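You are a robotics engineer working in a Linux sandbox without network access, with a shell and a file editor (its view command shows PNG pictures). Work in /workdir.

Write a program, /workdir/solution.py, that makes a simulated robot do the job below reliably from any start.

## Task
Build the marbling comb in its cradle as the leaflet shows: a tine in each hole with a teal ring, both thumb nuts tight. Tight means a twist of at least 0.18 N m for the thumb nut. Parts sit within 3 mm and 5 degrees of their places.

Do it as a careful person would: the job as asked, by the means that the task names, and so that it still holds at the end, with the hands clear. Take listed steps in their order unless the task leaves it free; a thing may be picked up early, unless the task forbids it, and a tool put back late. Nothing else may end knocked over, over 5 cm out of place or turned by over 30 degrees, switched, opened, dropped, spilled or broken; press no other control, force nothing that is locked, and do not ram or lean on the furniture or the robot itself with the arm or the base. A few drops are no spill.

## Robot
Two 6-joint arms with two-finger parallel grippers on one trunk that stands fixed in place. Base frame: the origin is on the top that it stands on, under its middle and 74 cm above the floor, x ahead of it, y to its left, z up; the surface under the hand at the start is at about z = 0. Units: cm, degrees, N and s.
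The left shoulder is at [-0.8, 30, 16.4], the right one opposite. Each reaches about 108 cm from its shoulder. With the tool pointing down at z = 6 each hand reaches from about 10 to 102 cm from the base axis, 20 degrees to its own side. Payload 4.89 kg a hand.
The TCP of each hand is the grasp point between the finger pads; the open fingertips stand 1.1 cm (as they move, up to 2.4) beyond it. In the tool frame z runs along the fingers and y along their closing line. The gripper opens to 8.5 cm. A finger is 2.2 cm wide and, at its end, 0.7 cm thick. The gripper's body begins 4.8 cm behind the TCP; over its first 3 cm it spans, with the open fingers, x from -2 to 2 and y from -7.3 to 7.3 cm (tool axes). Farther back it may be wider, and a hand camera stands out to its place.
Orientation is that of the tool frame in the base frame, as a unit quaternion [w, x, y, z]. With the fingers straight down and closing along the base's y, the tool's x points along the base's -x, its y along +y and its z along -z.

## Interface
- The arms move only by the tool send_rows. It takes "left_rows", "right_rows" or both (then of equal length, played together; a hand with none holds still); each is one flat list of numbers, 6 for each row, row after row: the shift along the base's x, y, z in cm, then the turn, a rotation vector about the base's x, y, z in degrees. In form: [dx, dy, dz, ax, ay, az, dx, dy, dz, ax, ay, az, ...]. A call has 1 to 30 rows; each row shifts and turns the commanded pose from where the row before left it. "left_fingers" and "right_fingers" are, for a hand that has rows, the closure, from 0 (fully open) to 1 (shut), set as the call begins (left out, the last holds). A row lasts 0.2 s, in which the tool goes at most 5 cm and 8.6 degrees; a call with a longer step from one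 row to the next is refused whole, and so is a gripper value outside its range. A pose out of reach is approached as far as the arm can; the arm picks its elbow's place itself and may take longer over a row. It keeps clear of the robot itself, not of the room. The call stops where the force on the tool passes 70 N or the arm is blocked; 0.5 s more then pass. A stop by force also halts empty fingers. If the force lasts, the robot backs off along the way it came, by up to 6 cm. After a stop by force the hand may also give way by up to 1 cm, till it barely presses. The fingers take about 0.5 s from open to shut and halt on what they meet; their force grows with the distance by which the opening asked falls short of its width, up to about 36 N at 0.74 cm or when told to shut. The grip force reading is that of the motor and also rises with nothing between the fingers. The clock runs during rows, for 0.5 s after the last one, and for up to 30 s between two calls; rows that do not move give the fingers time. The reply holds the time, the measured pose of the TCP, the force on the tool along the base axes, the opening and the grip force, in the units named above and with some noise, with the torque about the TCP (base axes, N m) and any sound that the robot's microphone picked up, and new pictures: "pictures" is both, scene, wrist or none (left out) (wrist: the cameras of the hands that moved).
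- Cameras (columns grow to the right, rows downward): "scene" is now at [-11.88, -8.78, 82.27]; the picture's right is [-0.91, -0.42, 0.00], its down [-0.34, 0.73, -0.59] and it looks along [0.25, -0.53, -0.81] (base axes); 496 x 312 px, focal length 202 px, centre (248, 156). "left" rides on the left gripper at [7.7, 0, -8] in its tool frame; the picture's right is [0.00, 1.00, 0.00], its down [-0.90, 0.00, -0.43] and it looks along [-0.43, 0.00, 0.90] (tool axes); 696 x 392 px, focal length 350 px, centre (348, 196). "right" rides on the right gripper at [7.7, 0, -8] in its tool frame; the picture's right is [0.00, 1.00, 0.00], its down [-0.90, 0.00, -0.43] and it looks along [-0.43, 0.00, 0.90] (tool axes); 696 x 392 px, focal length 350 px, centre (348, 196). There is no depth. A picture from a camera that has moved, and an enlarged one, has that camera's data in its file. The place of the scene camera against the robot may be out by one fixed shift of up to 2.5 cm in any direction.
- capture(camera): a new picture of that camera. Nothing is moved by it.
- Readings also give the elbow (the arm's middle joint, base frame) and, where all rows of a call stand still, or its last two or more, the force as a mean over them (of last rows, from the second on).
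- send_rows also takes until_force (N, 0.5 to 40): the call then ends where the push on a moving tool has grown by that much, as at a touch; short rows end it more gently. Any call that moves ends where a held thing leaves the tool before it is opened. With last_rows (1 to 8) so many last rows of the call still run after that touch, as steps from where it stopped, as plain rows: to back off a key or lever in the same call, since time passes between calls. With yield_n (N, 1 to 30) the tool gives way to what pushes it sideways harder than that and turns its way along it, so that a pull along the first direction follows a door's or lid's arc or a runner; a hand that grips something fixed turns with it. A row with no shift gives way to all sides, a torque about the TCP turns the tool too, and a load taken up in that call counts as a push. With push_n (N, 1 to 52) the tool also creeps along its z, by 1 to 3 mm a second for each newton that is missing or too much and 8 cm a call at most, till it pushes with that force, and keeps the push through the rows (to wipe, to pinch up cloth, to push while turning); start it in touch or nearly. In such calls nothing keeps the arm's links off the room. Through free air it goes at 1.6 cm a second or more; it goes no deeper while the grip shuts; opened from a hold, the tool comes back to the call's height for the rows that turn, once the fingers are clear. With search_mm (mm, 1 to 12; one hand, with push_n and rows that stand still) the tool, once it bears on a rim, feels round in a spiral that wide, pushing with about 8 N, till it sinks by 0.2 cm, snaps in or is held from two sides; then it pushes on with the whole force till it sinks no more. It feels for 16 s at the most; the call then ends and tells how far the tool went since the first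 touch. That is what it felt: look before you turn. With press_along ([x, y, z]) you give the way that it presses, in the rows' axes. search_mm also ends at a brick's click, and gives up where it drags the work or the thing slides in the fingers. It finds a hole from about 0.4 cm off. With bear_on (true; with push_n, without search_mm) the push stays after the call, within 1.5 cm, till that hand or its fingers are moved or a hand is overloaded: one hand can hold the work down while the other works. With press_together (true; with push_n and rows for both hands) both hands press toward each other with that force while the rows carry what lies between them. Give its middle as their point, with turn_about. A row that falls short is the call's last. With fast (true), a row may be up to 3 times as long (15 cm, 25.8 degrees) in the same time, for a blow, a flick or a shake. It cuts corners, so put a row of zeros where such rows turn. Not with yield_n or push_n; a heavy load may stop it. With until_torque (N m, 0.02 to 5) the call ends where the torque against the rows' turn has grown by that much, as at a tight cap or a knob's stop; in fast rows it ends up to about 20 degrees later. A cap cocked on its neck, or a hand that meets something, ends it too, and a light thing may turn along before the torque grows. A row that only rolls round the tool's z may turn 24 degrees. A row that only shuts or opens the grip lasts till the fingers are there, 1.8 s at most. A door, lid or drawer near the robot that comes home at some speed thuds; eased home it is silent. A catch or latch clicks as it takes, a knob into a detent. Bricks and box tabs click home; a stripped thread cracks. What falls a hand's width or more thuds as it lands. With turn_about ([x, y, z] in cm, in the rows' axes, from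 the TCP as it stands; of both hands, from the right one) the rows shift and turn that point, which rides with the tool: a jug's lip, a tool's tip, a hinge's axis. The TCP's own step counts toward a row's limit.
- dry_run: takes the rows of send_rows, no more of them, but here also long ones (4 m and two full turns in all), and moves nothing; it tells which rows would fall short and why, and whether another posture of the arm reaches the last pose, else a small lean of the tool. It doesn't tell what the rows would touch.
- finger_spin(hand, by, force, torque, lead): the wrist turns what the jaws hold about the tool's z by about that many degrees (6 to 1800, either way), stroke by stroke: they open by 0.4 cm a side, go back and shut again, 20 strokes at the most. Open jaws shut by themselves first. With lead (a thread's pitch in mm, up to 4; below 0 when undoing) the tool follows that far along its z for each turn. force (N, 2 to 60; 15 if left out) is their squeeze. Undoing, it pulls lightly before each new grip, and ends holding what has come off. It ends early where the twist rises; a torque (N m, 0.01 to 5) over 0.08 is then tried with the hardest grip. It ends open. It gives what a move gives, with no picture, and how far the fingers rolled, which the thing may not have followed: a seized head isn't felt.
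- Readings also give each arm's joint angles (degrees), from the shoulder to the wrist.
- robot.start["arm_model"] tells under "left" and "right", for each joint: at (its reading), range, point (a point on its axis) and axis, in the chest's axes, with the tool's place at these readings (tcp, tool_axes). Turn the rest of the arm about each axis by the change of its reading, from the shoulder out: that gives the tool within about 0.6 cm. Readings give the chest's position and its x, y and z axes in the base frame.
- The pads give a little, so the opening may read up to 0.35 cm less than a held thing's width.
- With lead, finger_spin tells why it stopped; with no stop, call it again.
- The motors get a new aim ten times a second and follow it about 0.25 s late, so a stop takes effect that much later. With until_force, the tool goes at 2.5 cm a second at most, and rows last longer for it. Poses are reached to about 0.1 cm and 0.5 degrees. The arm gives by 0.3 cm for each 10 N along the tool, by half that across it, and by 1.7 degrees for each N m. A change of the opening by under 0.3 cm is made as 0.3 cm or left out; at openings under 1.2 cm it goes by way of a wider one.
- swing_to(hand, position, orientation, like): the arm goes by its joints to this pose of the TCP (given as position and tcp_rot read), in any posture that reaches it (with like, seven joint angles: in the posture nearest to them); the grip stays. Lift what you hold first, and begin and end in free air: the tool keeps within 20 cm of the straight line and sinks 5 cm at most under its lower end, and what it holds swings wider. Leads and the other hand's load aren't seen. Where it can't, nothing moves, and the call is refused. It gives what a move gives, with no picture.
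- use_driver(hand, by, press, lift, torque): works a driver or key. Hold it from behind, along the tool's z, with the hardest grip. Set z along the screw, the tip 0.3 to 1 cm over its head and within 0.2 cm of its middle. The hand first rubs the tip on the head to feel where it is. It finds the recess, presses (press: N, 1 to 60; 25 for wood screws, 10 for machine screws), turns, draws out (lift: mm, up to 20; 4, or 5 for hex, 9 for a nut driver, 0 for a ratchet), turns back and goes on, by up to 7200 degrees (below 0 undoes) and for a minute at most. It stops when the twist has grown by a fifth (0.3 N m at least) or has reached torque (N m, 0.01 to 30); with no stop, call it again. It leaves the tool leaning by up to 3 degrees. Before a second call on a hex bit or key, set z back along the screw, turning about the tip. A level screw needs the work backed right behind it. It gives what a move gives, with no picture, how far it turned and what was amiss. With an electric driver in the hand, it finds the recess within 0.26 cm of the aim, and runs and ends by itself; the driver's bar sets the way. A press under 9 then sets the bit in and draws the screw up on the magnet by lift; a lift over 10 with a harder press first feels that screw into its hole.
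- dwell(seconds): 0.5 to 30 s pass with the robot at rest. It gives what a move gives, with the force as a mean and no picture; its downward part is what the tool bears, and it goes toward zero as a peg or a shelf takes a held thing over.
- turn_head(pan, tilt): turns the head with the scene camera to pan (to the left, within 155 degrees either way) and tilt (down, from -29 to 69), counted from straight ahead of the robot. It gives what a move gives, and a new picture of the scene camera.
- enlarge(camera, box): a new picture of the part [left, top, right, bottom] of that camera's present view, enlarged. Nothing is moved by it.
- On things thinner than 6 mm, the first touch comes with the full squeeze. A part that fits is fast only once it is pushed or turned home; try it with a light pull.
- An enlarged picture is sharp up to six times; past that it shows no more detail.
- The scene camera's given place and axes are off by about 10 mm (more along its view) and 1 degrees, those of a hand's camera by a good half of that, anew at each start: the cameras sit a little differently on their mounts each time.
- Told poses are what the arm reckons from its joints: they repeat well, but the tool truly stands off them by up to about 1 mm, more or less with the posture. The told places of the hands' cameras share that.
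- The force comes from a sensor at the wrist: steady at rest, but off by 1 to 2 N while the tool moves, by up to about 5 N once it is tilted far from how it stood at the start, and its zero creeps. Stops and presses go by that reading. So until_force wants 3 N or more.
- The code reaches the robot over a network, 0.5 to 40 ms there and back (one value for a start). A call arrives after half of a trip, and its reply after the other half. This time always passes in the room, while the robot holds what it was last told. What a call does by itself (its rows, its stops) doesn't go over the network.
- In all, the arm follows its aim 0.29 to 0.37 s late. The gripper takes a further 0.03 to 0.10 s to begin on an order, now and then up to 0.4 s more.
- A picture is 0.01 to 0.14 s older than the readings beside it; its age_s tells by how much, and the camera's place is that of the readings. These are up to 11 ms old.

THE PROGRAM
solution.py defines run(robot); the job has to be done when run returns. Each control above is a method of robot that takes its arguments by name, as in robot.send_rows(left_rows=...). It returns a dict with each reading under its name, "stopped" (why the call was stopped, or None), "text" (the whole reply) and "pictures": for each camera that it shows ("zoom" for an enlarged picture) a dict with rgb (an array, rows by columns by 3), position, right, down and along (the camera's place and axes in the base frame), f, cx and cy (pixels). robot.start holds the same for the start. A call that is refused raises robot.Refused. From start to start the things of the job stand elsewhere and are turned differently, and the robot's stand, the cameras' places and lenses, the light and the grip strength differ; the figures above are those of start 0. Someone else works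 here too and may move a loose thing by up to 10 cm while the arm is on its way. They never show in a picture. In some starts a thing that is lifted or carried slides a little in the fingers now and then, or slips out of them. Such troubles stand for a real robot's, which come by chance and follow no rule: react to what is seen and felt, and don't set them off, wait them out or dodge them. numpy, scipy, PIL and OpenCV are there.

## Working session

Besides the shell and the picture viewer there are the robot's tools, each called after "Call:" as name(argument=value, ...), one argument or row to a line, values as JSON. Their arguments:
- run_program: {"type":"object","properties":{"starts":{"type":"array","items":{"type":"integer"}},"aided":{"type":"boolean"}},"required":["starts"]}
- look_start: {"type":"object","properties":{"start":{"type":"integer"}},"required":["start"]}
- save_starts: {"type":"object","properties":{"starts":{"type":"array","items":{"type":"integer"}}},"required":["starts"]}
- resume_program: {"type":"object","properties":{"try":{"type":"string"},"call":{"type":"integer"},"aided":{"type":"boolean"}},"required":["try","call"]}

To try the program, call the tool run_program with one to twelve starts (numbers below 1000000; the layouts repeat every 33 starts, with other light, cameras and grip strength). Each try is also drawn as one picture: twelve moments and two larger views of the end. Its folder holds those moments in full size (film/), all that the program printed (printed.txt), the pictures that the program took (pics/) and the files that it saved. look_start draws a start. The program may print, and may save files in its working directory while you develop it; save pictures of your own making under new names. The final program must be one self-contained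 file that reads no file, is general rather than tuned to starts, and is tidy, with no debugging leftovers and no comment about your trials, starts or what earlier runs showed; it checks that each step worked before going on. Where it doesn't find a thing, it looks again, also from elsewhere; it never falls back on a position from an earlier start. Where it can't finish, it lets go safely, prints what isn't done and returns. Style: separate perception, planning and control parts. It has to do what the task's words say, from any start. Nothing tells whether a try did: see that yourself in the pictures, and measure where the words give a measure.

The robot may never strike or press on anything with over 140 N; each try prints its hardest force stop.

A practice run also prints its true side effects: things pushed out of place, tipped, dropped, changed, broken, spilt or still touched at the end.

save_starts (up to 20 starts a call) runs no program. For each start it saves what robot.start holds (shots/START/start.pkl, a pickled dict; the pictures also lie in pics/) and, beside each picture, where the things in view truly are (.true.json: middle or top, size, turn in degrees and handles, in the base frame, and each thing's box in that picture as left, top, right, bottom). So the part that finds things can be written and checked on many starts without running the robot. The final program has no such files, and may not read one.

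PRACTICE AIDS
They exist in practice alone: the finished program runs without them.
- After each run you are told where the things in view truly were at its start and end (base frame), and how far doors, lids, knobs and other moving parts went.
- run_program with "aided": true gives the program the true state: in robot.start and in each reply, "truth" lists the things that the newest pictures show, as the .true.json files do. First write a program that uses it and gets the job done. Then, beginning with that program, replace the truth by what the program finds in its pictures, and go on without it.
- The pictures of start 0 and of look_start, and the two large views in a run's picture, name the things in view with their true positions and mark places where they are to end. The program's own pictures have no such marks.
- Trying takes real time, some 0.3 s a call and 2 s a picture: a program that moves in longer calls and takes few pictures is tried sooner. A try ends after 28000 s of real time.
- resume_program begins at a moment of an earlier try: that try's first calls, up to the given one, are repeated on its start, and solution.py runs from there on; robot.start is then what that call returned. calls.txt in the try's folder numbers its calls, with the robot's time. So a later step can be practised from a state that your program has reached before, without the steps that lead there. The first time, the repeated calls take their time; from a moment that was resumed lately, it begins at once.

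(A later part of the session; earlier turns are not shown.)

```bash
cd /workdir/dev; cat parts/70_job*
```

```text
# =============================================================================
# Job
# =============================================================================

TABLE = dots(np.arange(-8, 81, 4), np.arange(-108, 109, 4), 0)  # where things are looked for
PROBES = 0.16 * np.array([(0, 0), (1, 0), (-1, 0), (0, 1), (0, -1), (2, 0), (-2, 0), (1, 1), (-1, -1), (1, -1), (-1, 1),
                          (3, 0), (-3, 0)])  # where a part is offered, in turn: along the pads and across them
RUN_DOWN = NUT_DOWN + 0.4 * PITCH  # so far a nut turns freely
WANTED_TWIST, LEAST_TWIST = 0.35, 0.22  # a nut is turned up to the one; the other has to do if the fingers slip
HOLDING_TWIST = 0.15  # so much a tight nut bears when it is tried the other way


class Mover:
    """Brings the arms to postures, one at a time, by planned routes that the robot has confirmed."""

    def __init__(self, body, planner):
        self.body, self.planner = body, planner

    def go(self, rig, joints, then=()):
        """Tells whether there was a way to the posture, and on through the further poses."""
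        route = self.planner.route(rig, joints)
        if route is None or not self.body.can_follow(rig.side, route, then):
            print("   no way", route is None, self.body.state["text"][:250] if route is not None else joints.round())
            return False
        self.body.travel(rig.side, route)
        return True

    def empty(self, side):
        return Rig(side, self.body.opening(side))

    def park(self, side):
        rest = self.planner.rest.get(side)
        return rest is None or swing(self.body.joints(side), rest) < 3 or self.go(self.empty(side), rest)

    def prepare(self, side, opening=None):
        """Gets the other arm out of this one's way, and sets this one's fingers."""
        if not (self.park(OTHER[side]) or self.park(side) and self.park(OTHER[side])):
            raise Failure(f"the {OTHER[side]} arm finds no way to its rest")
        if opening and abs(self.body.opening(side) - opening) > 0.3:
            self.body.set_fingers(side, opening)

    def look_at(self, points, distance, weights=None, sides=SIDES, unlike=()):
        weights = np.ones(len(points)) if weights is None else weights
        for side, joints in self.planner.viewpoints(sides, points, weights, distance, unlike)[:12]:
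            self.prepare(side)
            if self.go(self.empty(side), joints):
                return self.body.look(side)
        raise Failure("no camera can be brought to the place")


class Scout:
    """Finds the things and keeps the world true to the pictures."""

    def __init__(self, body, world, mover):
        self.body, self.world, self.mover = body, world, mover

    def likely_places(self):
        """Weights for the table's points: high before the hands, low far from them."""
        middle = np.mean([self.body.robot.start[side + "_position"] for side in SIDES], 0) * [0, 1, 0] + [28, 0, 0]
        weights = np.exp(-norm((TABLE - middle) / [32, 48, 1]) ** 4) + 0.02 * np.exp(-norm(TABLE - middle) / 60)
        return weights * np.all([norm(TABLE - arm.foot) > 9 for arm in ARMS.values()], 0)

    def survey(self):
        """Looks about till every part is found; then finds the cameras' mounts from closer looks."""
        stock, weights, followed = Stock(), self.likely_places(), []
        views = [self.body.look(side) for side in SIDES]
        for _ in range(16):
            for view in views:
                stock.add(view)
                self.world.things = stock.things()
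                weights[view.sees(TABLE, self.world.boxes()) & (norm(TABLE - origin(view.pose)) < 75)] *= 0.15
            if len(self.world.things) == sum(WANTED.values()):
                break
            for box in self.world.boxes():
                weights[box.distance(TABLE) < 1] = 0
            leads = [lead for lead in stock.leads() if all(norm(lead[0] - done) > 3 for done in followed)]
            if leads and len(stock.views) > 3 + 2 * len(followed):
                followed.append(leads[0][0])
                views = [self.mover.look_at(leads[0], 42)]
            else:
                views = [self.mover.look_at(TABLE, 50, weights)]
        else:
            raise Failure("not all parts were found")
        stock.calibrate(self.body.mounts)
        self.mover.planner.choose_rests()
        for side in sorted(SIDES, key=lambda side: side != views[-1].side):
            self.calibrate(stock, side)
        self.world.bare = stock.bare_table()
        for holder in self.world.all(HOLDER):
            self.world.things += [Thing(TINE, seat.local, holder) for seat in holder_seats(holder)]

    def calibrate(self, stock, side):
        things = [thing for thing in self.world.things if thing.kind.period == 180]
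        points = [carry(thing.pose, oblong(*2 * thing.kind.boxes[0].half[:2], 2)) for thing in things]
        weights = np.repeat([3.0 if thing.kind is SPINE else 1.0 for thing in things], 4)
        poses = []
        while len(poses) < 5:
            stock.add(self.mover.look_at(np.concatenate(points), 30, weights, [side], poses))
            poses.append(self.body.pose(side))
            self.world.things = stock.things()
            doubt = stock.calibrate(self.body.mounts)[side]
            print("   mount", side, self.body.mounts[side].round(2), round(doubt, 3))
            if len(poses) > 1 and doubt < 0.05:
                return

    def others(self, thing):
        return self.world.boxes(but=[thing])

    def confirm(self, thing, view):
        """Fits a thing that stands loose anew; searches for it and fails if it is no longer about there."""
        before = thing.pose
        found = fit([view], thing.kind, before, 0.3 if thing.kind is TINE else 0.6, ON_TABLE, self.others(thing))
        print("   confirm", thing.kind.name, round(found.shown, 2), round(found.in_view, 2), step_between(before, found.pose).round(2))
        if found.shown < 0.7 or found.in_view < 0.25:
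            self.search(thing, origin(before), view)
        else:
            thing.put(found.pose)
        if not same_place(thing.kind, before, thing.pose, 1.0) or found.shown < 0.7:
            raise Moved(f"the {thing.kind.name} is not where it was")

    def as_seen(self, views, seat, guess, boxes=()):
        """The seat's pose by these pictures of its base, which takes out their camera's own small errors."""
        if seat.base is None:
            return guess
        base = fit(views, seat.base.kind, guess @ inverse(seat.local), 0.3, NEARLY_KNOWN,
                   self.others(seat.base) + list(boxes), seat.local @ shift(z=seat.depth))
        print("   base", round(base.shown, 2), round(base.in_view, 2), step_between(guess, base.pose @ seat.local).round(2))
        return base.pose @ seat.local if base.shown > 0.5 else guess

    def sits(self, part, view):
        """Whether the picture shows the part where the world has it."""
        pose = self.as_seen([view], Seat(part.base, part.local), part.pose)
        if part.base is None:
            found = fit([view], part.kind, pose, 0.3 if part.kind is TINE else 0.6, ON_TABLE, self.others(part))
            print("   lies", round(found.shown, 2), round(found.in_view, 2), step_between(pose, found.pose).round(2))
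            if found.worth > 0:
                part.put(found.pose)
            return found.worth > 0
        if part.kind is TINE:
            return shows_tine(view, pose, self.others(part))
        found = fit([view], part.kind, pose, 0.5, ANY_WAY * (1 if part.kind.period else 0.2), self.others(part))
        ends = [(x * part.kind.size * 0.8, 0, 0) for x in (-1, 1)] if part.kind.period else [(0, 0, 0.7)]
        off = carry(found.pose, ends) - carry(pose, ends)
        print("   seated", round(found.shown, 2), round(found.in_view, 2), step_between(pose, found.pose).round(2), off.round(2).ravel())
        return found.shown > 0.55 and norm(off).max() < 0.75 and np.abs(off[:, 2]).max() < 0.4

    def inspect(self, parts):
        """Those of the parts that do not show in their seats, from any of three sides."""
        points, poses = np.concatenate([carry(part.pose, part.kind.solids[0].corners) for part in parts]), []
        for _ in range(3):
            view = self.mover.look_at(points, 26, unlike=poses)
            poses.append(self.body.pose(view.side))
            parts = [part for part in parts if not self.sits(part, view)]
            if not parts:
                break
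        return parts

    def find(self, part, seats, near):
        """Finds a part whose place is in doubt: in one of the seats, or else lying about near that point."""
        if part not in self.world.things:
            self.world.things.append(part)
        for seat in seats:
            part.base, part.local = seat.base, seat.local
            if self.sits(part, self.mover.look_at(carry(part.pose, np.concatenate([s.corners for s in part.kind.solids[:1]])), 24)):
                return
        self.search(part, near)

    def search(self, thing, near, view=None):
        """Finds a thing again: round that point, then farther off."""
        weights = np.exp(-(norm((TABLE - near)[:, :2]) / 11) ** 2) + 0.003 * self.likely_places()
        with self.world.supposing(without=[t for t in self.world.things if thing in (t, t.base)]):
            for _ in range(10):
                view = view or self.mover.look_at(TABLE, 36, weights)
                for found in spot(view, thing.kind, boxes=self.world.boxes()):
                    if found.worth > LEAST_WORTH and not in_conflict(thing.kind, found, self.world.things):
                        thing.base, thing.local = None, found.pose
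                        return
                weights[view.sees(TABLE, self.world.boxes()) & (norm(TABLE - origin(view.pose)) < 60)] *= 0.2
                view = None
        raise Failure(f"the {thing.kind.name} was not found again")

    def read_rings(self, spine):
        points, poses = carry(spine.pose, vec(*np.transpose(HOLES), SPINE_TOP)), []
        for _ in range(4):
            view = self.mover.look_at(points, 24, unlike=poses)
            poses.append(self.body.pose(view.side))
            holes = ringed_holes(view, Thing(SPINE, fit([view], SPINE, spine.pose, 0.4, NEARLY_KNOWN, self.others(spine)).pose))
            if holes:
                return holes
        raise Failure("the rings could not be read")


class Carrier:
    """Takes parts and puts them in their seats."""

    def __init__(self, body, world, planner, mover, scout):
        self.body, self.world, self.planner, self.mover, self.scout = body, world, planner, mover, scout

    def bring(self, part, seat):
        """Gets the part into the seat, by way of a stop-over if need be."""
        patience = STOP_OVER_COST
        for _ in range(8):
            if self.world.occupant(seat) is part:
                return
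            if self.carry(part, self.planner.options(part, seat, patience)):
                patience = np.inf
        raise Failure(f"the {part.kind.name} could not be put in its place")

    def carry(self, part, moves):
        """Makes the first of the moves that the robot can make, and tells whether it went as planned.

        If not, the part is left lying and the world knows where.
        """
        move = next((move for move in moves if self.approach(part, move)), None)
        if move is None:
            raise Failure(f"no hand can carry the {part.kind.name}")
        print(f"{self.body.state['time']:.0f} carry", part.kind.name, move.side, round(move.cost, 1), origin(part.pose).round(1), origin(move.seat.pose).round(1))
        seats, rig = [move.seat, Seat(part.base, part.local)], None
        try:
            rig = self.take(part, move)
            self.put(part, rig, move.seat)
            return True
        except Failure as failure:
            print(f"Trying again, as {failure}.")
            if not isinstance(failure, (Dropped, Moved)):
                self.planner.failed.append((part, move))
        if part not in self.world.things and rig and self.body.holds(move.side, part.kind):
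            self.put_away(part, rig)
        if part not in self.world.things:
            near = origin(self.body.pose(move.side))
            self.let_go(move.side, part.kind)
            self.scout.find(part, [seat for seat in seats if seat.base and norm((origin(seat.pose) - near)[:2]) < 6], near)
        return False

    def put_away(self, part, rig):
        """Sets the held part down in a free place."""
        for seat in self.planner.free_seats(part, origin(self.body.pose(rig.side))):
            try:
                if part not in self.world.things and self.planner.puts(rig, seat):
                    self.put(part, rig, seat)
            except Dropped:
                return
            except Failure as failure:
                print(f"Trying elsewhere, as {failure}.")
        if part not in self.world.things:
            tool = self.body.pose(rig.side)
            self.body.glide(rig.side, shift(z=-tool[2, 3]) @ tool, 0.1, until_force=5)

    def let_go(self, side, kind):
        self.body.set_fingers(side, kind.hold.opening)
        self.body.glide(side, self.body.pose(side) @ shift(z=-STAND_OFF), 0.3)

    def approach(self, part, move):
        """Goes to the stand-off over the part, if the robot confirms both ends of the move."""
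        side, seat, arm = move.side, move.seat, ARMS[move.side]
        self.mover.prepare(side, part.kind.hold.opening)
        with self.world.supposing(without=[part]):
            places = self.planner.puts(Rig(side, part.kind.hold.width, part.kind, inverse(move.grip)), seat)[:2]
        for tool in [shift(z=fall) @ seat.pose @ turned @ move.grip for turned, fall in places]:
            route = self.planner.route(self.mover.empty(side), arm.joints(shift(z=seat.depth + HOVER) @ tool))
            if route is not None and self.body.can_follow(side, route, [tool, tool @ shift(z=-STAND_OFF)]):
                tool = part.pose @ move.grip
                return self.mover.go(self.mover.empty(side), arm.joints(tool @ shift(z=-STAND_OFF)),
                                     [tool, shift(z=lift_for(part)) @ tool])
            print("   put not confirmed", route is None, self.body.state["text"][:250])
        return False

    def take(self, part, move):
        body, side, kind = self.body, move.side, part.kind
        for back in (5.0, 0.0):
            view = body.look(side)
            self.scout.confirm(part.base or part, view)
            pose = self.scout.as_seen([view], Seat(part.base, part.local), part.pose)
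            if kind is TINE and part.base and shows_tine(view, pose, self.scout.others(part)) is False:
                body.glide(side, body.pose(side) @ shift(z=back - 5.0), 0.3)
                self.scout.find(part, [Seat(part.base, part.local)], origin(pose))
                raise Failure("the tine did not show in its holder")
            tool = pose @ move.grip
            if body.glide(side, tool @ shift(z=-back), 0.3, **({} if back else {"until_force": 7})):
                body.glide(side, tool @ shift(z=-STAND_OFF), 0.4)
                raise Failure(f"the fingers met something on their way to the {kind.name}")
        body.settle(side, tool)
        body.set_fingers(side, 0)
        if not body.holds(side, kind):
            self.let_go(side, kind)
            raise Failure(f"the fingers missed the {kind.name}")
        rig = Rig(side, kind.hold.width, kind, inverse(body.pose(side)) @ pose)
        self.world.things.remove(part)
        body.glide(side, shift(z=lift_for(part)) @ body.pose(side), 0.25)
        return rig

    def sight(self, rig, seat=None, seat_pose=None):
        """Looks where the part sits in the fingers; given a seat, also gives where that is."""
        body, side, kind = self.body, rig.side, rig.kind
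        if not body.holds(side, kind):
            raise Dropped(f"the {kind.name} slipped from the {side} hand")
        views, tool = [body.look(side)], body.pose(side)
        if not kind.period:
            points = [carry(tool @ rig.held, solid.corners) for solid in kind.solids]
            if seat:
                points.append(carry(seat_pose, circle(1.2, seat.depth)))
            views.append(body.magnify(side, views[0], np.concatenate(points)))
        found = fit_held(views[-1], kind, tool, rig.held)
        print("   held", round(found.shown, 2), round(found.in_view, 2), (step_between(rig.held, inverse(tool) @ found.pose)).round(2))
        if found.shown > 0.5:
            rig.held = inverse(tool) @ found.pose
        return self.scout.as_seen(views, seat, seat_pose, Thing(kind, tool @ rig.held).boxes()) if seat else seat_pose

    def hover(self, rig, seat):
        """Brings the held part over its seat; gives its turn and fall there, and the seat's pose as seen."""
        arm = ARMS[rig.side]
        for turned, fall in self.planner.puts(rig, seat)[:8]:
            down = shift(z=fall) @ seat.pose @ turned
            over = shift(z=seat.depth + HOVER) @ down
            beside = [shift(z=4) @ over @ shift(y=y) for y in (6, -6) if rig.kind.period and seat.base]
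            beside.sort(key=lambda pose: -self.planner.room(rig, arm.joints(pose @ inverse(rig.held)))[0])
            for first in beside + [over]:
                tools = np.array([first, over, down]) @ inverse(rig.held)
                joints = arm.joints(tools[0])
                if (self.planner.room(rig, joints) >= CLOSE).all() and self.mover.go(rig, joints, tools[1:]):
                    return turned, fall, self.sight(rig, seat, seat.pose)
        raise Failure(f"the {rig.kind.name} cannot be brought over its place")

    def put(self, part, rig, seat):
        body, side, kind = self.body, rig.side, rig.kind
        self.sight(rig)
        turned, fall, target = self.hover(rig, seat)
        entry = seat.depth - fall
        for along, across in PROBES:
            closing = unit(body.pose(side)[:3, 1] * [1, 1, 0])
            probe = shift(*(along * np.cross(closing, UP) + across * closing + fall * UP))
            for _ in range(3):
                tool = probe @ target @ turned @ inverse(rig.held)
                body.settle(side, shift(z=entry + 1.5) @ tool)
                target = self.sight(rig, None if kind.period else seat, target)
                tool, before = probe @ target @ turned @ inverse(rig.held), tool
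                if norm(origin(tool @ rig.held) - origin(before @ rig.held)) < 0.15:
                    break
            body.settle(side, shift(z=entry + 1.5) @ tool)
            press = 0.0 if fall else 0.15
            short = body.lower(side, shift(z=-press) @ tool, entry + press, kind.hold.touch) - press
            print("   lowered", along, across, round(short, 2), body.wrench(side)[0])
            if short < max(0.3, entry / 2, entry - 1.2):
                break
            body.glide(side, shift(z=1.5) @ body.pose(side), 0.3)
        else:
            raise Failure(f"the {kind.name} does not go into its place")
        self.let_go(side, kind)
        part.base, part.local = seat.base, seat.local @ turned if kind.period else seat.local
        self.world.things.append(part)
        if not self.scout.sits(part, body.look(side)):
            self.scout.find(part, [Seat(part.base, part.local)], origin(part.pose))


class Tightener:
    """Screws the nuts down in strokes, turning the hand about the stud."""

    def __init__(self, body, world, planner, mover):
        self.body, self.world, self.planner, self.mover = body, world, planner, mover

    def approach(self, nut, stroke):
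        self.mover.prepare(stroke.side, NUT.hold.opening)
        angles = stroke.arc * np.array([4, 3, 2, 1, 0, 2, 4, 5, 6, 7, 8]) / 8
        tools = shift(*origin(nut.pose)) @ turn(z=-angles) @ stroke.grip
        return self.mover.go(self.mover.empty(stroke.side), ARMS[stroke.side].joints(tools[0] @ shift(z=-STAND_OFF)), tools)

    @contextmanager
    def at(self, seat):
        """Brings a hand to the nut on that stud, and takes it away again afterwards."""
        body, nut = self.body, self.world.occupant(seat)
        stroke = next((stroke for stroke in self.planner.strokes(seat)[:12] if self.approach(nut, stroke)), None)
        if stroke is None:
            raise Failure("no hand can turn the nut")
        side = stroke.side
        print(f"{body.state['time']:.0f} screw", side, stroke.arc, round(stroke.cost, 1))
        view = body.magnify(side, body.look(side), carry(nut.pose, circle(2.0, 0.7)))
        found = fit([view], NUT, nut.pose, 0.3, NEARLY_KNOWN, self.world.boxes(but=[nut]))
        print("   nut", round(found.shown, 2), step_between(nut.pose, found.pose).round(2))
        crank = Crank(body, stroke, nut, origin(found.pose if found.shown > 0.6 else nut.pose)[:2])
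        try:
            if body.glide(side, crank.tool(crank.angle), 0.3, until_force=8):
                raise Failure("the fingers met something on their way to the nut")
            yield crank
        finally:
            crank.let_go()
            middle = shift(z=max(body.pose(side)[2, 3] - crank.tool(0)[2, 3], 0)) @ crank.tool(stroke.arc / 2)
            body.glide(side, middle)
            body.glide(side, middle @ shift(z=-STAND_OFF), 0.3)

    @staticmethod
    def spin(crank):
        """Spins the nut down to just over the bar, in whole strokes."""
        while (left := FACE * np.round((crank.nut.local[2, 3] - RUN_DOWN) / PITCH * 360 / FACE)) > 0:
            crank.take_hold()
            crank.turn_to(min(crank.arc, left))

    @staticmethod
    def wind(crank, arc):
        """Turns the nut on till it takes the wanted twist, or till the pads ride over its corners twice running."""
        twists, slips = [0.0, 0.0], 0
        for _ in range(int(6 * 360 / arc)):
            crank.take_hold()
            first, openings = len(twists), [crank.body.opening(crank.side)]
            for twist in crank.steps(arc, STEP):
                twists.append(twist)
                openings.append(crank.body.opening(crank.side))
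                if np.mean(twists[-3:]) >= WANTED_TWIST:
                    print("   wound", np.round(twists[first:], 2), openings)
                    return
            print("   steps", np.round(twists[first:], 2), openings)
            slips = slips + 1 if np.ptp(openings) > 0.09 and max(twists[first:]) >= LEAST_TWIST else 0
            if slips == 2:
                return
        raise Failure("the nut does not get tight")

    @staticmethod
    def holds(crank, arc):
        """Whether the nut resists being undone; one that is only jammed on a tipped bar does not."""
        crank.take_hold(arc)
        twists = [0.0]
        for twist in crank.steps(0, 0.6 * STEP):
            twists.append(twist)
            if -np.mean(twists[-2:]) >= HOLDING_TWIST:
                print("   holds", np.round(twists, 2))
                return True
        print("   holds not", np.round(twists, 2))
        return False

    def run_down(self, seat):
        with self.at(seat) as crank:
            self.spin(crank)

    def tighten(self, seat):
        """Tells whether the nut, turned as far as it goes, also holds."""
        with self.at(seat) as crank:
            self.spin(crank)
            arc = min(crank.arc, FACE)
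            crank.tare(arc)
            self.wind(crank, arc)
            holds = self.holds(crank, arc)
            self.wind(crank, arc)
            crank.nut.local = shift(z=NUT_DOWN - crank.nut.local[2, 3]) @ crank.nut.local
            return holds

    def slacken(self, seat):
        with self.at(seat) as crank:
            for _ in range(2):
                crank.take_hold(min(crank.arc, FACE))
                crank.turn_to(0)


class Job:
    def __init__(self, robot):
        self.body, self.world = Body(robot), World()
        self.planner = Planner(self.body, self.world)
        self.mover = Mover(self.body, self.planner)
        self.scout = Scout(self.body, self.world, self.mover)
        self.carrier = Carrier(self.body, self.world, self.planner, self.mover, self.scout)
        self.tightener = Tightener(self.body, self.world, self.planner, self.mover)
        self.holes = None

    @property
    def spine(self):
        return self.world.all(SPINE)[0]

    def fetch_far_parts(self):
        """The comb will stand in the way of an arm's shoulder; parts out of reach by then are fetched first."""
        cradle = self.world.all(CRADLE)[0]
        spine = Thing(SPINE, spine_seat(cradle).local, cradle)
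        bar = Thing(BAR, bar_seat(spine).local, spine)
        for kind, seats, built in ((BAR, [bar_seat(spine)], [spine]), (NUT, nut_seats(spine), [spine, bar]),
                                   (TINE, tine_seats(spine, [HOLES[0], HOLES[-1]]), [spine])):
            for part in self.world.all(kind):
                for _ in range(4):
                    with self.world.supposing_built(built):
                        if self.planner.can_take(part):
                            break
                    self.carrier.carry(part, self.planner.stop_overs(part, seats, built))

    def seat_spine(self):
        self.carrier.bring(self.spine, spine_seat(self.world.all(CRADLE)[0]))

    def set_tines(self):
        self.holes = self.holes or self.scout.read_rings(self.spine)
        seats = tine_seats(self.spine, self.holes)
        if len(seats) > len(self.world.all(TINE)):
            raise Failure("there are more rings than tines")
        while empty := [seat for seat in seats if not self.world.occupant(seat)]:
            _, tine, seat = self.planner.pairs([t for t in self.world.all(TINE) if t.base is not self.spine], empty)[0]
            self.carrier.bring(tine, seat)
        if astray := self.scout.inspect([self.world.occupant(seat) for seat in seats]):
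            self.scout.search(astray[0], origin(astray[0].pose))
            raise Failure("a tine was not in its hole")

    def lay_bar(self):
        self.carrier.bring(self.world.all(BAR)[0], bar_seat(self.spine))

    def studs(self):
        """The nuts' seats, first the one at which a hand has the least room."""
        return sorted(nut_seats(self.spine), key=lambda seat: -min([s.cost for s in self.planner.strokes(seat)], default=0))

    def start_nuts(self):
        """The easy nut goes down to just over the bar, so that the other one cannot tip it."""
        studs = self.studs()
        while empty := [seat for seat in studs if not self.world.occupant(seat)]:
            _, nut, seat = self.planner.pairs([nut for nut in self.world.all(NUT) if nut.base is not self.spine], empty)[0]
            self.carrier.bring(nut, seat)
        self.tightener.run_down(studs[1])

    def tighten_nuts(self):
        """A nut that does not hold is jammed by the other one, through the bar; that one is eased for a while."""
        studs = self.studs()
        loose, easings = list(studs), 0
        while loose:
            if self.tightener.tighten(loose[0]) or easings == 2:
                del loose[0]
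            else:
                loose[1:], easings = [seat for seat in studs if seat is not loose[0]], easings + 1
                self.tightener.slacken(loose[1])
        if astray := self.scout.inspect(self.world.all(BAR) + self.world.all(NUT)):
            raise Failure(f"a {astray[0].kind.name} does not show in its place")

    def steps(self):
        return {"find the parts": self.scout.survey, "fetch the far parts": self.fetch_far_parts,
                "seat the spine": self.seat_spine, "set the tines": self.set_tines, "lay the handle bar": self.lay_bar,
                "start the nuts": self.start_nuts, "tighten the nuts": self.tighten_nuts}

    def clear_hands(self):
        for side in SIDES * 2:
            try:
                self.mover.park(side)
            except Failure as failure:
                print(f"The {side} arm is not at rest, as {failure}.")


def succeeds(step, attempts=3):
    for _ in range(attempts):
        try:
            step()
            return True
        except Failure as failure:
            print(f"A step failed, as {failure}.")
    return False


def run(robot):
    job = Job(robot)
    left = job.steps()
    for name, step in job.steps().items():
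        if not succeeds(step):
            break
        del left[name]
    job.clear_hands()
    print(f"Not done: {', '.join(left)}." if left else "The comb is built and both nuts are tight.")
```

```bash
cd /workdir/dev; cat parts/40_perception* parts/45_stock* parts/46_checks*
```

```text
# =============================================================================
# Perception
# =============================================================================

# Paints as log(red / green) and log(blue / green) against the grey of the table, and their spreads.
PAINTS = {"wood": (0.24, -0.46, 0.14, 0.2), "walnut": (0.38, -0.22, 0.16, 0.14), "brass": (0.22, -1.0, 0.24, 0.34),
          "teal": (-0.8, -0.03, 0.4, 0.2), "blue": (-0.55, 0.36, 0.28, 0.18), "grey": (0.0, 0.0, 0.13, 0.17),
          "steel": (0.0, 0.0, 0.2, 0.25)}
LEAST_STEP = {"warm": 0.16, "cool": 0.16, "dark": 0.16, "light": 0.14, "paper": 0.08, "any": 0.08}
SIGHT = 90.0  # things are looked for up to this far from the camera
ON_TABLE = np.array([3.0, 3.0, 1e-3, 1e-3, 1e-3, 30.0])  # how far a fit may move a thing, for each freedom
UNCALIBRATED = np.array([3.0, 3.0, 0.7, 1.0, 1.0, 30.0])
ANY_WAY = np.array([1.0, 1.0, 1.0, 5.0, 5.0, 5.0])
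NEARLY_KNOWN = np.array([0.2, 0.2, 0.15, 0.4, 0.4, 0.5])
AS_GRIPPED = np.array([0.12, 0.1, 0.015, 1.2, 1.2, 0.6])
SLID = np.array([0.5, 0.1, 0.3, 1.2, 6.0, 0.6])
PADS = (0, 0, 1.7)  # where the pads bear on a part, in the tool frame
MOUNT_ERROR = np.array([0.5, 0.5, 0.5, 0.6, 0.6, 0.6])
WANTED = {LEAFLET: 1, CRADLE: 1, SPINE: 1, HOLDER: 2, BAR: 1, NUT: 2}
LEAST_WORTH = 0.09


class View:
    """One picture, with the place of its camera and the pieces of the robot that stand before it."""

    def __init__(self, side, picture, mount, fingers, links, whole=None):
        axes = Rotation.from_matrix(np.stack([picture[key] for key in ("right", "down", "along")], 1))
        self.told = frame(axes.as_matrix(), np.array(picture["position"], float))
        self.focal, self.centre = picture["f"], np.array([picture["cx"], picture["cy"]]) - 0.5
        self.side, self.mount, self.fingers, self.links = side, mount, fingers, links
        self.colours = cv2.GaussianBlur(picture["rgb"].astype(np.float32), (0, 0), 0.7)
        logs = np.log(self.colours + 10)
        self.size = np.array(logs.shape[1::-1])
        light, tint = logs.mean(-1), logs[..., ::2] - logs[..., 1:2]
        if whole is None:
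            grey = (norm(tint) < 0.2) & (light > np.quantile(light, 0.3))
            self.table = (np.median(light[grey]), np.median(tint[grey], 0)) if grey.any() else (light.mean(), 0)
        else:
            self.table = whole.table
        self.light, self.tint = light - self.table[0], tint - self.table[1]

    @property
    def pose(self):
        return self.told @ twist(self.mount)

    def project(self, points, mount=None):
        camera = self.pose if mount is None else self.told @ twist(mount)
        local = (points - origin(camera)) @ camera[:3, :3]
        return local[..., :2] / np.maximum(local[..., 2:], 0.1) * self.focal + self.centre

    def ground(self, pixels, z):
        """The points at height z that these pixels look at."""
        rays = vec(*np.moveaxis((pixels - self.centre) / self.focal, -1, 0), 1) @ self.pose[:3, :3].T
        return origin(self.pose) + rays * ((z - self.pose[2, 3]) / np.minimum(rays[..., 2], -1e-3))[..., None]

    def scale(self, points):
        """Pixels for each cm at these points."""
        return self.focal / np.maximum((points - origin(self.pose)) @ self.pose[:3, 2], 1)

    def sees(self, points, boxes=()):
        eye, pixels = origin(self.pose), self.project(points)
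        seen = ((pixels > 3) & (pixels < self.size - 4)).all(-1)
        seen[seen] = ~hidden(eye, points[seen], self.fingers + list(boxes), self.links)
        return seen

    def sample(self, image, pixels):
        flat_pixels = pixels.reshape(-1, 2)
        x, y = (np.clip(flat_pixels[:, k], 0, self.size[k] - 1) for k in (0, 1))
        return map_coordinates(image, [y, x], order=1).reshape(pixels.shape[:-1])

    def paint(self, name):
        """For each pixel, how like that paint it is, from 0 to 1."""
        if name == "slate":
            return self.paint("grey") * np.clip((-0.25 - self.light) / 0.25, 0, 1)
        if name == "metal":
            shades = np.clip(128 + 80 * self.light, 0, 255).astype(np.uint8)
            around = cv2.medianBlur(shades, int(1.8 * self.focal / self.pose[2, 3]) * 2 + 1)
            return self.paint("steel") * np.clip(np.abs(shades - around.astype(float)) / 16, 0, 1)
        if name == "ink":
            return np.clip((-0.25 - self.light) / 0.3, 0, 1)
        red, blue, red_spread, blue_spread = PAINTS[name]
        off = ((self.tint[..., 0] - red) / red_spread) ** 2 + ((self.tint[..., 1] - blue) / blue_spread) ** 2
        return np.exp(-0.25 * off ** 2)

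    def cue(self, name):
        """Pictures in which a solid with that cue is higher than its surroundings."""
        warmth = self.tint[..., 0] - self.tint[..., 1]
        return {"warm": [warmth], "cool": [-warmth], "dark": [-self.light], "light": [self.light],
                "paper": [self.light + warmth], "any": [self.light, 0.7 * warmth]}[name]


def hidden(eye, points, boxes, links):
    """Whether a box or a link of the robot lies between the eye and each point."""
    near = points + 0.2 * unit(eye - points)
    behind = (segment_distance(eye[..., None, :], near[..., None, :], links.a, links.b) < links.radius).any(-1)
    for box in boxes:
        behind |= box.blocks(eye, near)
    return behind


@dataclass
class Trace:
    """Points on the outlines of a thing, and where a picture shows an edge for them."""

    view: View
    points: np.ndarray
    normals: np.ndarray
    pixels: np.ndarray
    found: np.ndarray
    telling: np.ndarray
    in_view: float

    def misfit(self, pose, mount=None):
        return dot(self.view.project(carry(pose, self.points), mount) - self.pixels, self.normals)

    def shown(self, pose):
        """The share of the telling outlines in view that the picture bears out; ends count as much as sides."""
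        allowed = np.maximum(1.3, 0.06 * self.view.scale(carry(pose, self.points)))
        agrees = self.found & (np.abs(self.misfit(pose)) < allowed)
        lengthwise = unit(np.diff(self.view.project(carry(pose, [(0, 0, 0), (1, 0, 0)])), axis=0))
        ends = np.abs(dot(self.normals, lengthwise)) > 0.7
        groups = [agrees[self.telling & these] for these in (ends, ~ends)]
        weights = [min(len(group), 8) for group in groups]
        return sum(group.mean() * w for group, w in zip(groups, weights) if w) / max(sum(weights), 1)


def outline(view, solid, pose):
    """Points along a solid's outline, in its own frame, with the outward direction in the picture."""
    pixels = view.project(carry(pose, solid.corners))
    hull = cv2.convexHull(pixels.astype(np.float32), returnPoints=False).ravel()
    ends = np.roll(hull, -1)
    sides = pixels[ends] - pixels[hull]
    way = np.concatenate([[0], np.cumsum(norm(sides))])
    count = int(np.clip(way[-1] / 5, 8, 160))
    along = (np.arange(count) + 0.5) / count * way[-1]
    side = np.clip(np.searchsorted(way, along) - 1, 0, len(hull) - 1)
    part = ((along - way[side]) / (norm(sides)[side] + 1e-9))[:, None]
    points = solid.corners[hull[side]] * (1 - part) + solid.corners[ends[side]] * part
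    normals = unit(sides[side][:, ::-1] * [1, -1])
    return points, normals * np.sign(dot(normals, pixels[hull[side]] - pixels[hull].mean(0)))[:, None]


def find_edges(view, cue, pixels, normals, reach):
    """For each pixel the clearest edge of that cue along its normal, within reach pixels."""
    offsets = np.arange(-np.ceil(reach) - 4, np.ceil(reach) + 4.1, 0.5)
    lines = pixels[:, None] + offsets[:, None] * normals[:, None]
    lines = lines + np.array([-1.5, 0, 1.5])[:, None, None, None] * (normals[:, ::-1] * [1, -1])[:, None]

    def falls(images):
        return np.stack([-8 * gaussian_filter1d(view.sample(image, lines).mean(0), 1.6, order=1, mode="nearest")
                         for image in images], -1)

    def best_peak(curves, around, width):
        near = (offsets[1:-1] - around) / width
        peaks = (curves[:, 1:-1] >= curves[:, :-2]) & (curves[:, 1:-1] > curves[:, 2:]) & (np.abs(near) <= 1)
        liking = peaks * np.clip(curves[:, 1:-1], 0, None) * np.exp(-near ** 2)
        best = liking.argmax(1) + 1
        before, at, after = (curves[np.arange(len(best)), best + k] for k in (-1, 0, 1))
        exact = offsets[best] + 0.25 * (before - after) / np.minimum(before - 2 * at + after, -1e-6)
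        return exact, at * (liking.max(1) > 0)

    steps = falls(view.cue(cue))
    rough, step = best_peak(norm(steps) if cue == "any" else steps[..., 0], 0, reach)
    exact, contrast = best_peak(norm(falls(np.moveaxis(view.colours, -1, 0))), rough[:, None], 2.5)
    found = step > LEAST_STEP[cue]
    return pixels + (found * np.where(contrast > 0, exact, rough))[:, None] * normals, found


def trace(view, kind, pose, error, boxes=(), solids=None):
    """Looks for a thing's outlines within error cm of where the pose puts them."""
    solids = [solid for solid in solids or kind.solids
              if solid.telling or np.ptp(solid.corners, axis=0).max() > 1.6 * error]
    outlines = [outline(view, solid, pose) for solid in solids]
    points, normals = (np.concatenate(column) for column in zip(*outlines))
    owner = np.repeat(np.arange(len(solids)), [len(line[0]) for line in outlines])
    cues, telling = (np.array([getattr(solid, key) for solid in solids])[owner] for key in ("cue", "telling"))
    places = carry(pose, points)
    own = [Box(pose @ box.pose, box.half * (1 if kind.period else [0.85, 0.85, 1]) - 0.1) for box in kind.boxes]
    seen = view.sees(places, own + list(boxes))
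    reach = max(2.5, error * np.median(view.scale(places)))
    pixels, found = view.project(places), np.zeros(len(points), bool)
    for cue in set(cues[seen]):
        these = seen & (cues == cue)
        pixels[these], found[these] = find_edges(view, cue, pixels[these], normals[these], reach)
    in_view = seen[telling].mean() if telling.any() else seen.mean()
    return Trace(view, points[seen], normals[seen], pixels[seen], found[seen], telling[seen], in_view)


@dataclass
class Fit:
    kind: Kind
    pose: np.ndarray
    shown: float  # share of the outlines in view that the pictures bear out
    in_view: float
    traces: list

    @property
    def worth(self):
        """How much this fit speaks for the thing being there."""
        return (self.shown - self.kind.chance) * self.in_view ** 2 if self.in_view > 0.4 else 0.0


def fit(views, kind, guess, error, freedom=ON_TABLE, boxes=(), pivot=None, solids=None):
    """Moves a thing's pose till its outlines lie on the pictures' edges.

    The freedoms are those of the pivot, a frame in the thing's own; if none is given, of the table under it.
    """
    pivot = inverse(kind.rest) if pivot is None else pivot
    if not kind.period and abs((guess @ pivot)[:3, 2] @ guess[:3, 2]) > 0.99:
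        freedom = freedom * [1, 1, 1, 1, 1, 1e-3]

    def posed(x):
        return guess @ pivot @ twist(x * freedom) @ inverse(pivot)

    x = np.zeros(6)
    for reach in np.geomspace(error, min(error, 0.12), 5):
        traces = [trace(view, kind, posed(x), reach, boxes, solids) for view in views]
        noise = [max(0.5, 0.25 * reach * view.scale(origin(guess))) for view in views]

        def misfits(x):
            pose = posed(x)
            return np.concatenate([t.misfit(pose)[t.found] / n for t, n in zip(traces, noise)])

        x = robust_solve(misfits, x)[0]
    pose = posed(x)
    traces = [trace(view, kind, pose, min(error, 0.12), boxes, solids) for view in views]
    weights = [t.telling.sum() + 1e-6 for t in traces]
    shown = np.average([t.shown(pose) for t in traces], weights=weights)
    return Fit(kind, pose, shown, max(t.in_view for t in traces), traces)


def robust_solve(misfits, x):
    """Least squares that discounts outliers; each unknown is expected within 1 of 0. Also gives the covariance."""
    for _ in range(4):
        now = misfits(x)
        slopes = np.stack([(misfits(x + 1e-4 * axis) - now) / 1e-4 for axis in np.eye(len(x))], 1)
        weighted = slopes.T / (1 + (now / 2) ** 2) ** 2 / 4
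        spread = np.linalg.inv(weighted @ slopes + np.eye(len(x)))
        x = x - spread @ (weighted @ now + x)
    return x, spread


def propose(view, kind, boxes, z=0.0, count=4):
    """Rough poses at which the picture has a thing's paints."""
    step, anchor = 0.3 if kind is TINE else min(1.0, kind.size / 3), kind.marks[0].points[0]
    columns, rows = (np.arange(2, size, 4) for size in view.size)
    pixels = np.stack(grid(columns, rows), -1).astype(float)
    places = view.ground(pixels, z + anchor[2])
    clear = view.sees(places, boxes) & (norm(places - origin(view.pose)) < SIGHT)
    clear_image = cv2.resize(clear.reshape(len(columns), -1).T.astype(np.uint8), tuple(view.size.tolist()),
                             interpolation=cv2.INTER_NEAREST)
    blur = 0.25 * step * view.focal / view.pose[2, 3]
    paints = {marks.paint: cv2.GaussianBlur(view.paint(marks.paint), (0, 0), blur) for marks in kind.marks}
    seeds = places[clear & (view.sample(paints[kind.marks[0].paint], pixels) > 0.3)]
    seeds = vec(*(np.unique(np.round(seeds[:, :2] / step), axis=0) * step).T, z + anchor[2])
    yaws = kind.headings(np.clip(70 / kind.size, 5, 10))
    scores = np.zeros((len(yaws), len(seeds)))
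    for marks in kind.marks:
        image = np.where(clear_image > 0, paints[marks.paint], np.nan)
        image[[0, -1]] = image[:, [0, -1]] = np.nan
        least = 0.75 * len(marks.points) if marks.weight > 0 else 1
        for row, yaw in zip(scores, yaws):
            at = view.project(seeds[:, None] + carry(turn(z=yaw), marks.points - anchor))
            at = np.clip(at + 0.5, 0, view.size - 1).astype(int)
            values = image[at[..., 1], at[..., 0]]
            row += marks.weight * np.nansum(values, 1) / np.maximum(np.isfinite(values).sum(1), least)
    poses = []
    while len(poses) < count and scores.max(initial=0) > 0.4:
        yaw, seed = np.unravel_index(scores.argmax(), scores.shape)
        poses.append(shift(*seeds[seed]) @ turn(z=yaws[yaw]) @ shift(*-anchor) @ kind.rest)
        scores[:, norm(seeds - seeds[seed]) < np.clip(kind.size / 2, 2.5, 6)] = 0
    return poses


def spot(view, kind, freedom=ON_TABLE, boxes=()):
    """Fits of the things of that kind that a picture shows standing on the table."""
    fits = [fit([view], kind, guess, np.clip(kind.size / 5, 0.6, 1.2 + kind.size / 30), freedom, boxes)
            for guess in propose(view, kind, boxes)]
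    return sorted([f for f in fits if f.worth > 0], key=lambda f: -f.worth)


def same_place(kind, one, other, distance):
    turned = (yaw_of(one) - yaw_of(other) + kind.period / 2) % kind.period - kind.period / 2 if kind.period else 0
    axis = [(0, 0, 0), origin(kind.boxes[0].pose)]
    return norm(carry(one, axis) - carry(other, axis)).max() < distance and abs(turned) < 4 * distance


def in_conflict(kind, sighting, things):
    """Whether a sighting lies in or behind one of the things."""
    middle = origin(sighting.pose @ kind.boxes[0].pose)
    eye = origin(sighting.traces[0].view.pose)
    return any(box.distance(middle) < 0.3 or (thing.kind is LEAFLET and box.blocks(eye, middle))
               for thing in things for box in thing.boxes())


class Stock:
    """Gathers what a number of pictures show into one list of things, and finds the cameras' mounts from them."""

    def __init__(self):
        self.views, self.sightings, self.evidence = [], {kind: [] for kind in WANTED}, {}

    def add(self, view):
        self.views.append(view)
        for kind, sightings in self.sightings.items():
            sightings += spot(view, kind, UNCALIBRATED)

    def things(self):
        """For each kind as many things as are wanted, the best attested ones."""
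        self.evidence = {}
        for kind, count in WANTED.items():
            for _ in range(count):
                free = [f for f in self.sightings[kind] if not in_conflict(kind, f, self.evidence)]
                groups = [[f] + [g for g in free if g is not f and same_place(kind, f.pose, g.pose, 2.8)]
                          for f in sorted(free, key=lambda f: -f.worth)]
                best = max(groups, key=lambda group: sum(f.worth for f in group), default=[])
                if sum(f.worth for f in best) > LEAST_WORTH:
                    pose = best[0].pose
                    self.evidence[Thing(kind, flat(*origin(pose)[:2], yaw_of(pose) * (kind.period > 0)))] = best
        return list(self.evidence)

    def leads(self):
        """Points of things that are still wanted and that some picture hints at."""
        lacking = [kind for kind, count in WANTED.items() if sum(t.kind is kind for t in self.evidence) < count]
        hints = [(f.worth, carry(f.pose, kind.marks[0].points)) for kind in lacking for f in self.sightings[kind]
                 if not in_conflict(kind, f, self.evidence)]
        return [points for _, points in sorted(hints, key=lambda hint: -hint[0])]

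    def bare_table(self):
        """Points among the job's things, 1 cm apart, at which the pictures show nothing else."""
        boxes = [thing.boxes()[0] for thing in self.evidence if thing.kind is not LEAFLET]
        corners = np.concatenate([carry(box.pose, oblong(*2 * box.half[:2], 0))[:, :2] for box in boxes])
        cells = dots(*(np.arange(np.floor(axis.min()) - 3, axis.max() + 4) for axis in corners.T), 0)
        sides = ConvexHull(corners).equations
        cells = cells[(cells[:, :2] @ sides[:, :2].T + sides[:, 2]).max(1) < 3]
        bare = np.min([box.distance(cells) for box in boxes], 0) < 1.5
        for view in self.views:
            table = view.paint("grey") * (np.abs(view.light) < 0.35)
            bare |= view.sees(cells) & (view.sample(table, view.project(cells)) > 0.5)
        return cells[bare]

    def calibrate(self, mounts):
        """Adjusts the mounts and the things till all sightings agree; gives each hand's remaining doubt in cm."""
        things = [thing for thing in self.evidence if thing.kind is not LEAFLET]
        starts = [thing.pose for thing in things]
        seen = [(k, f.traces[0], SIDES.index(f.traces[0].view.side), turn(z=180 * np.round(
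            (yaw_of(f.pose) - yaw_of(thing.pose)) / 180) if thing.kind.period else yaw_of(f.pose)))
                for k, thing in enumerate(things) for f in self.evidence[thing]]

        def unpack(x):
            moves = x[12:].reshape(-1, 3) * ON_TABLE[[0, 1, 5]] * [[1, 1, t.kind.period > 0] for t in things]
            return x[:12].reshape(2, 6) * MOUNT_ERROR, starts @ flat(*moves.T)

        x = np.zeros(12 + 3 * len(things))
        for noise in (8.0, 2.5, 0.7):
            def misfits(x):
                offsets, poses = unpack(x)
                return np.concatenate([t.misfit(poses[k] @ turned, offsets[side])[t.found] / noise
                                       for k, t, side, turned in seen])

            x, spread = robust_solve(misfits, x)
        offsets, poses = unpack(x)
        for side, offset in zip(SIDES, offsets):
            mounts[side][:] = offset
        for thing, pose in zip(things, poses):
            thing.put(pose)
        return dict(zip(SIDES, norm((np.sqrt(np.diag(spread))[:12].reshape(2, 6) * MOUNT_ERROR)[:, :3])))


def ringed_holes(view, spine):
    """The holes that have a teal ring, or None if the picture does not tell for every hole."""
    rings = np.array([carry(spine.pose, circle(0.52, SPINE_TOP, x, y, 12)) for x, y in HOLES])
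    seen = view.sees(rings)
    teal = (view.sample(view.paint("teal"), view.project(rings)) * seen).sum(1) / np.maximum(seen.sum(1), 1)
    if (seen.mean(1) < 0.5).any() or (np.abs(teal - 0.3) < 0.1).any():
        return None
    return [hole for hole, share in zip(HOLES, teal) if share > 0.3]


def shows_tine(view, pose, boxes):
    """Whether a tine's bare metal head shows where that pose puts it; None if the place is out of sight."""
    inside = np.concatenate([circle(0.3, z, count=8) for z in (SHANK + 0.3, TINE_TOP)])
    if view.sees(carry(pose, inside), boxes).mean() < 0.7:
        return None
    head = fit([view], TINE, pose, 0.25, np.array([0.12, 0.12, 0.1, 0.5, 0.5, 1e-3]), boxes, shift(), TINE.solids[:1])
    pixels = view.project(carry(head.pose, inside))
    grey, light = view.sample(view.paint("grey"), pixels).mean(), view.sample(view.light, pixels).mean()
    print("   tine?", round(head.shown, 2), round(grey, 2), round(light, 2))
    return grey > 0.6 and head.shown + min(abs(light), 0.3) > 0.6


def fit_held(view, kind, tool, held):
    """Where a held part sits in the fingers: about as before, or else slid and swivelled between the pads."""
    across = unit(held[1, :3] * [1, 1, 0])
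    pivot = frame(np.stack([np.cross(across, UP), across, UP], 1), carry(inverse(held), [PADS])[0])

    def attempt(slide, error, freedom):
        return fit([view], kind, tool @ held @ pivot @ slide @ inverse(pivot), error, freedom, pivot=pivot)

    snug = attempt(np.eye(4), 0.25, AS_GRIPPED)
    change = step_between(tool @ held @ pivot, snug.pose @ pivot)
    if not kind.period and snug.shown > 0.8 and norm(change[:3]) < 0.25 and norm(change[3:]) < 3:
        return snug
    best = attempt(np.eye(4), 0.8 if kind.period else 0.3, SLID)
    if best.shown < 0.8:
        x, z, swivel = grid((-0.6, 0, 0.6), (-0.4, 0.2), (-16, -6, 6, 16))
        fits = [best] + [attempt(slide, 0.4, SLID) for slide in shift(x, 0, z) @ turn(y=swivel)]
        best = max(fits, key=lambda f: (f.shown + 0.08 * (f is fits[0])) * min(f.in_view, fits[0].in_view))
    return best
```

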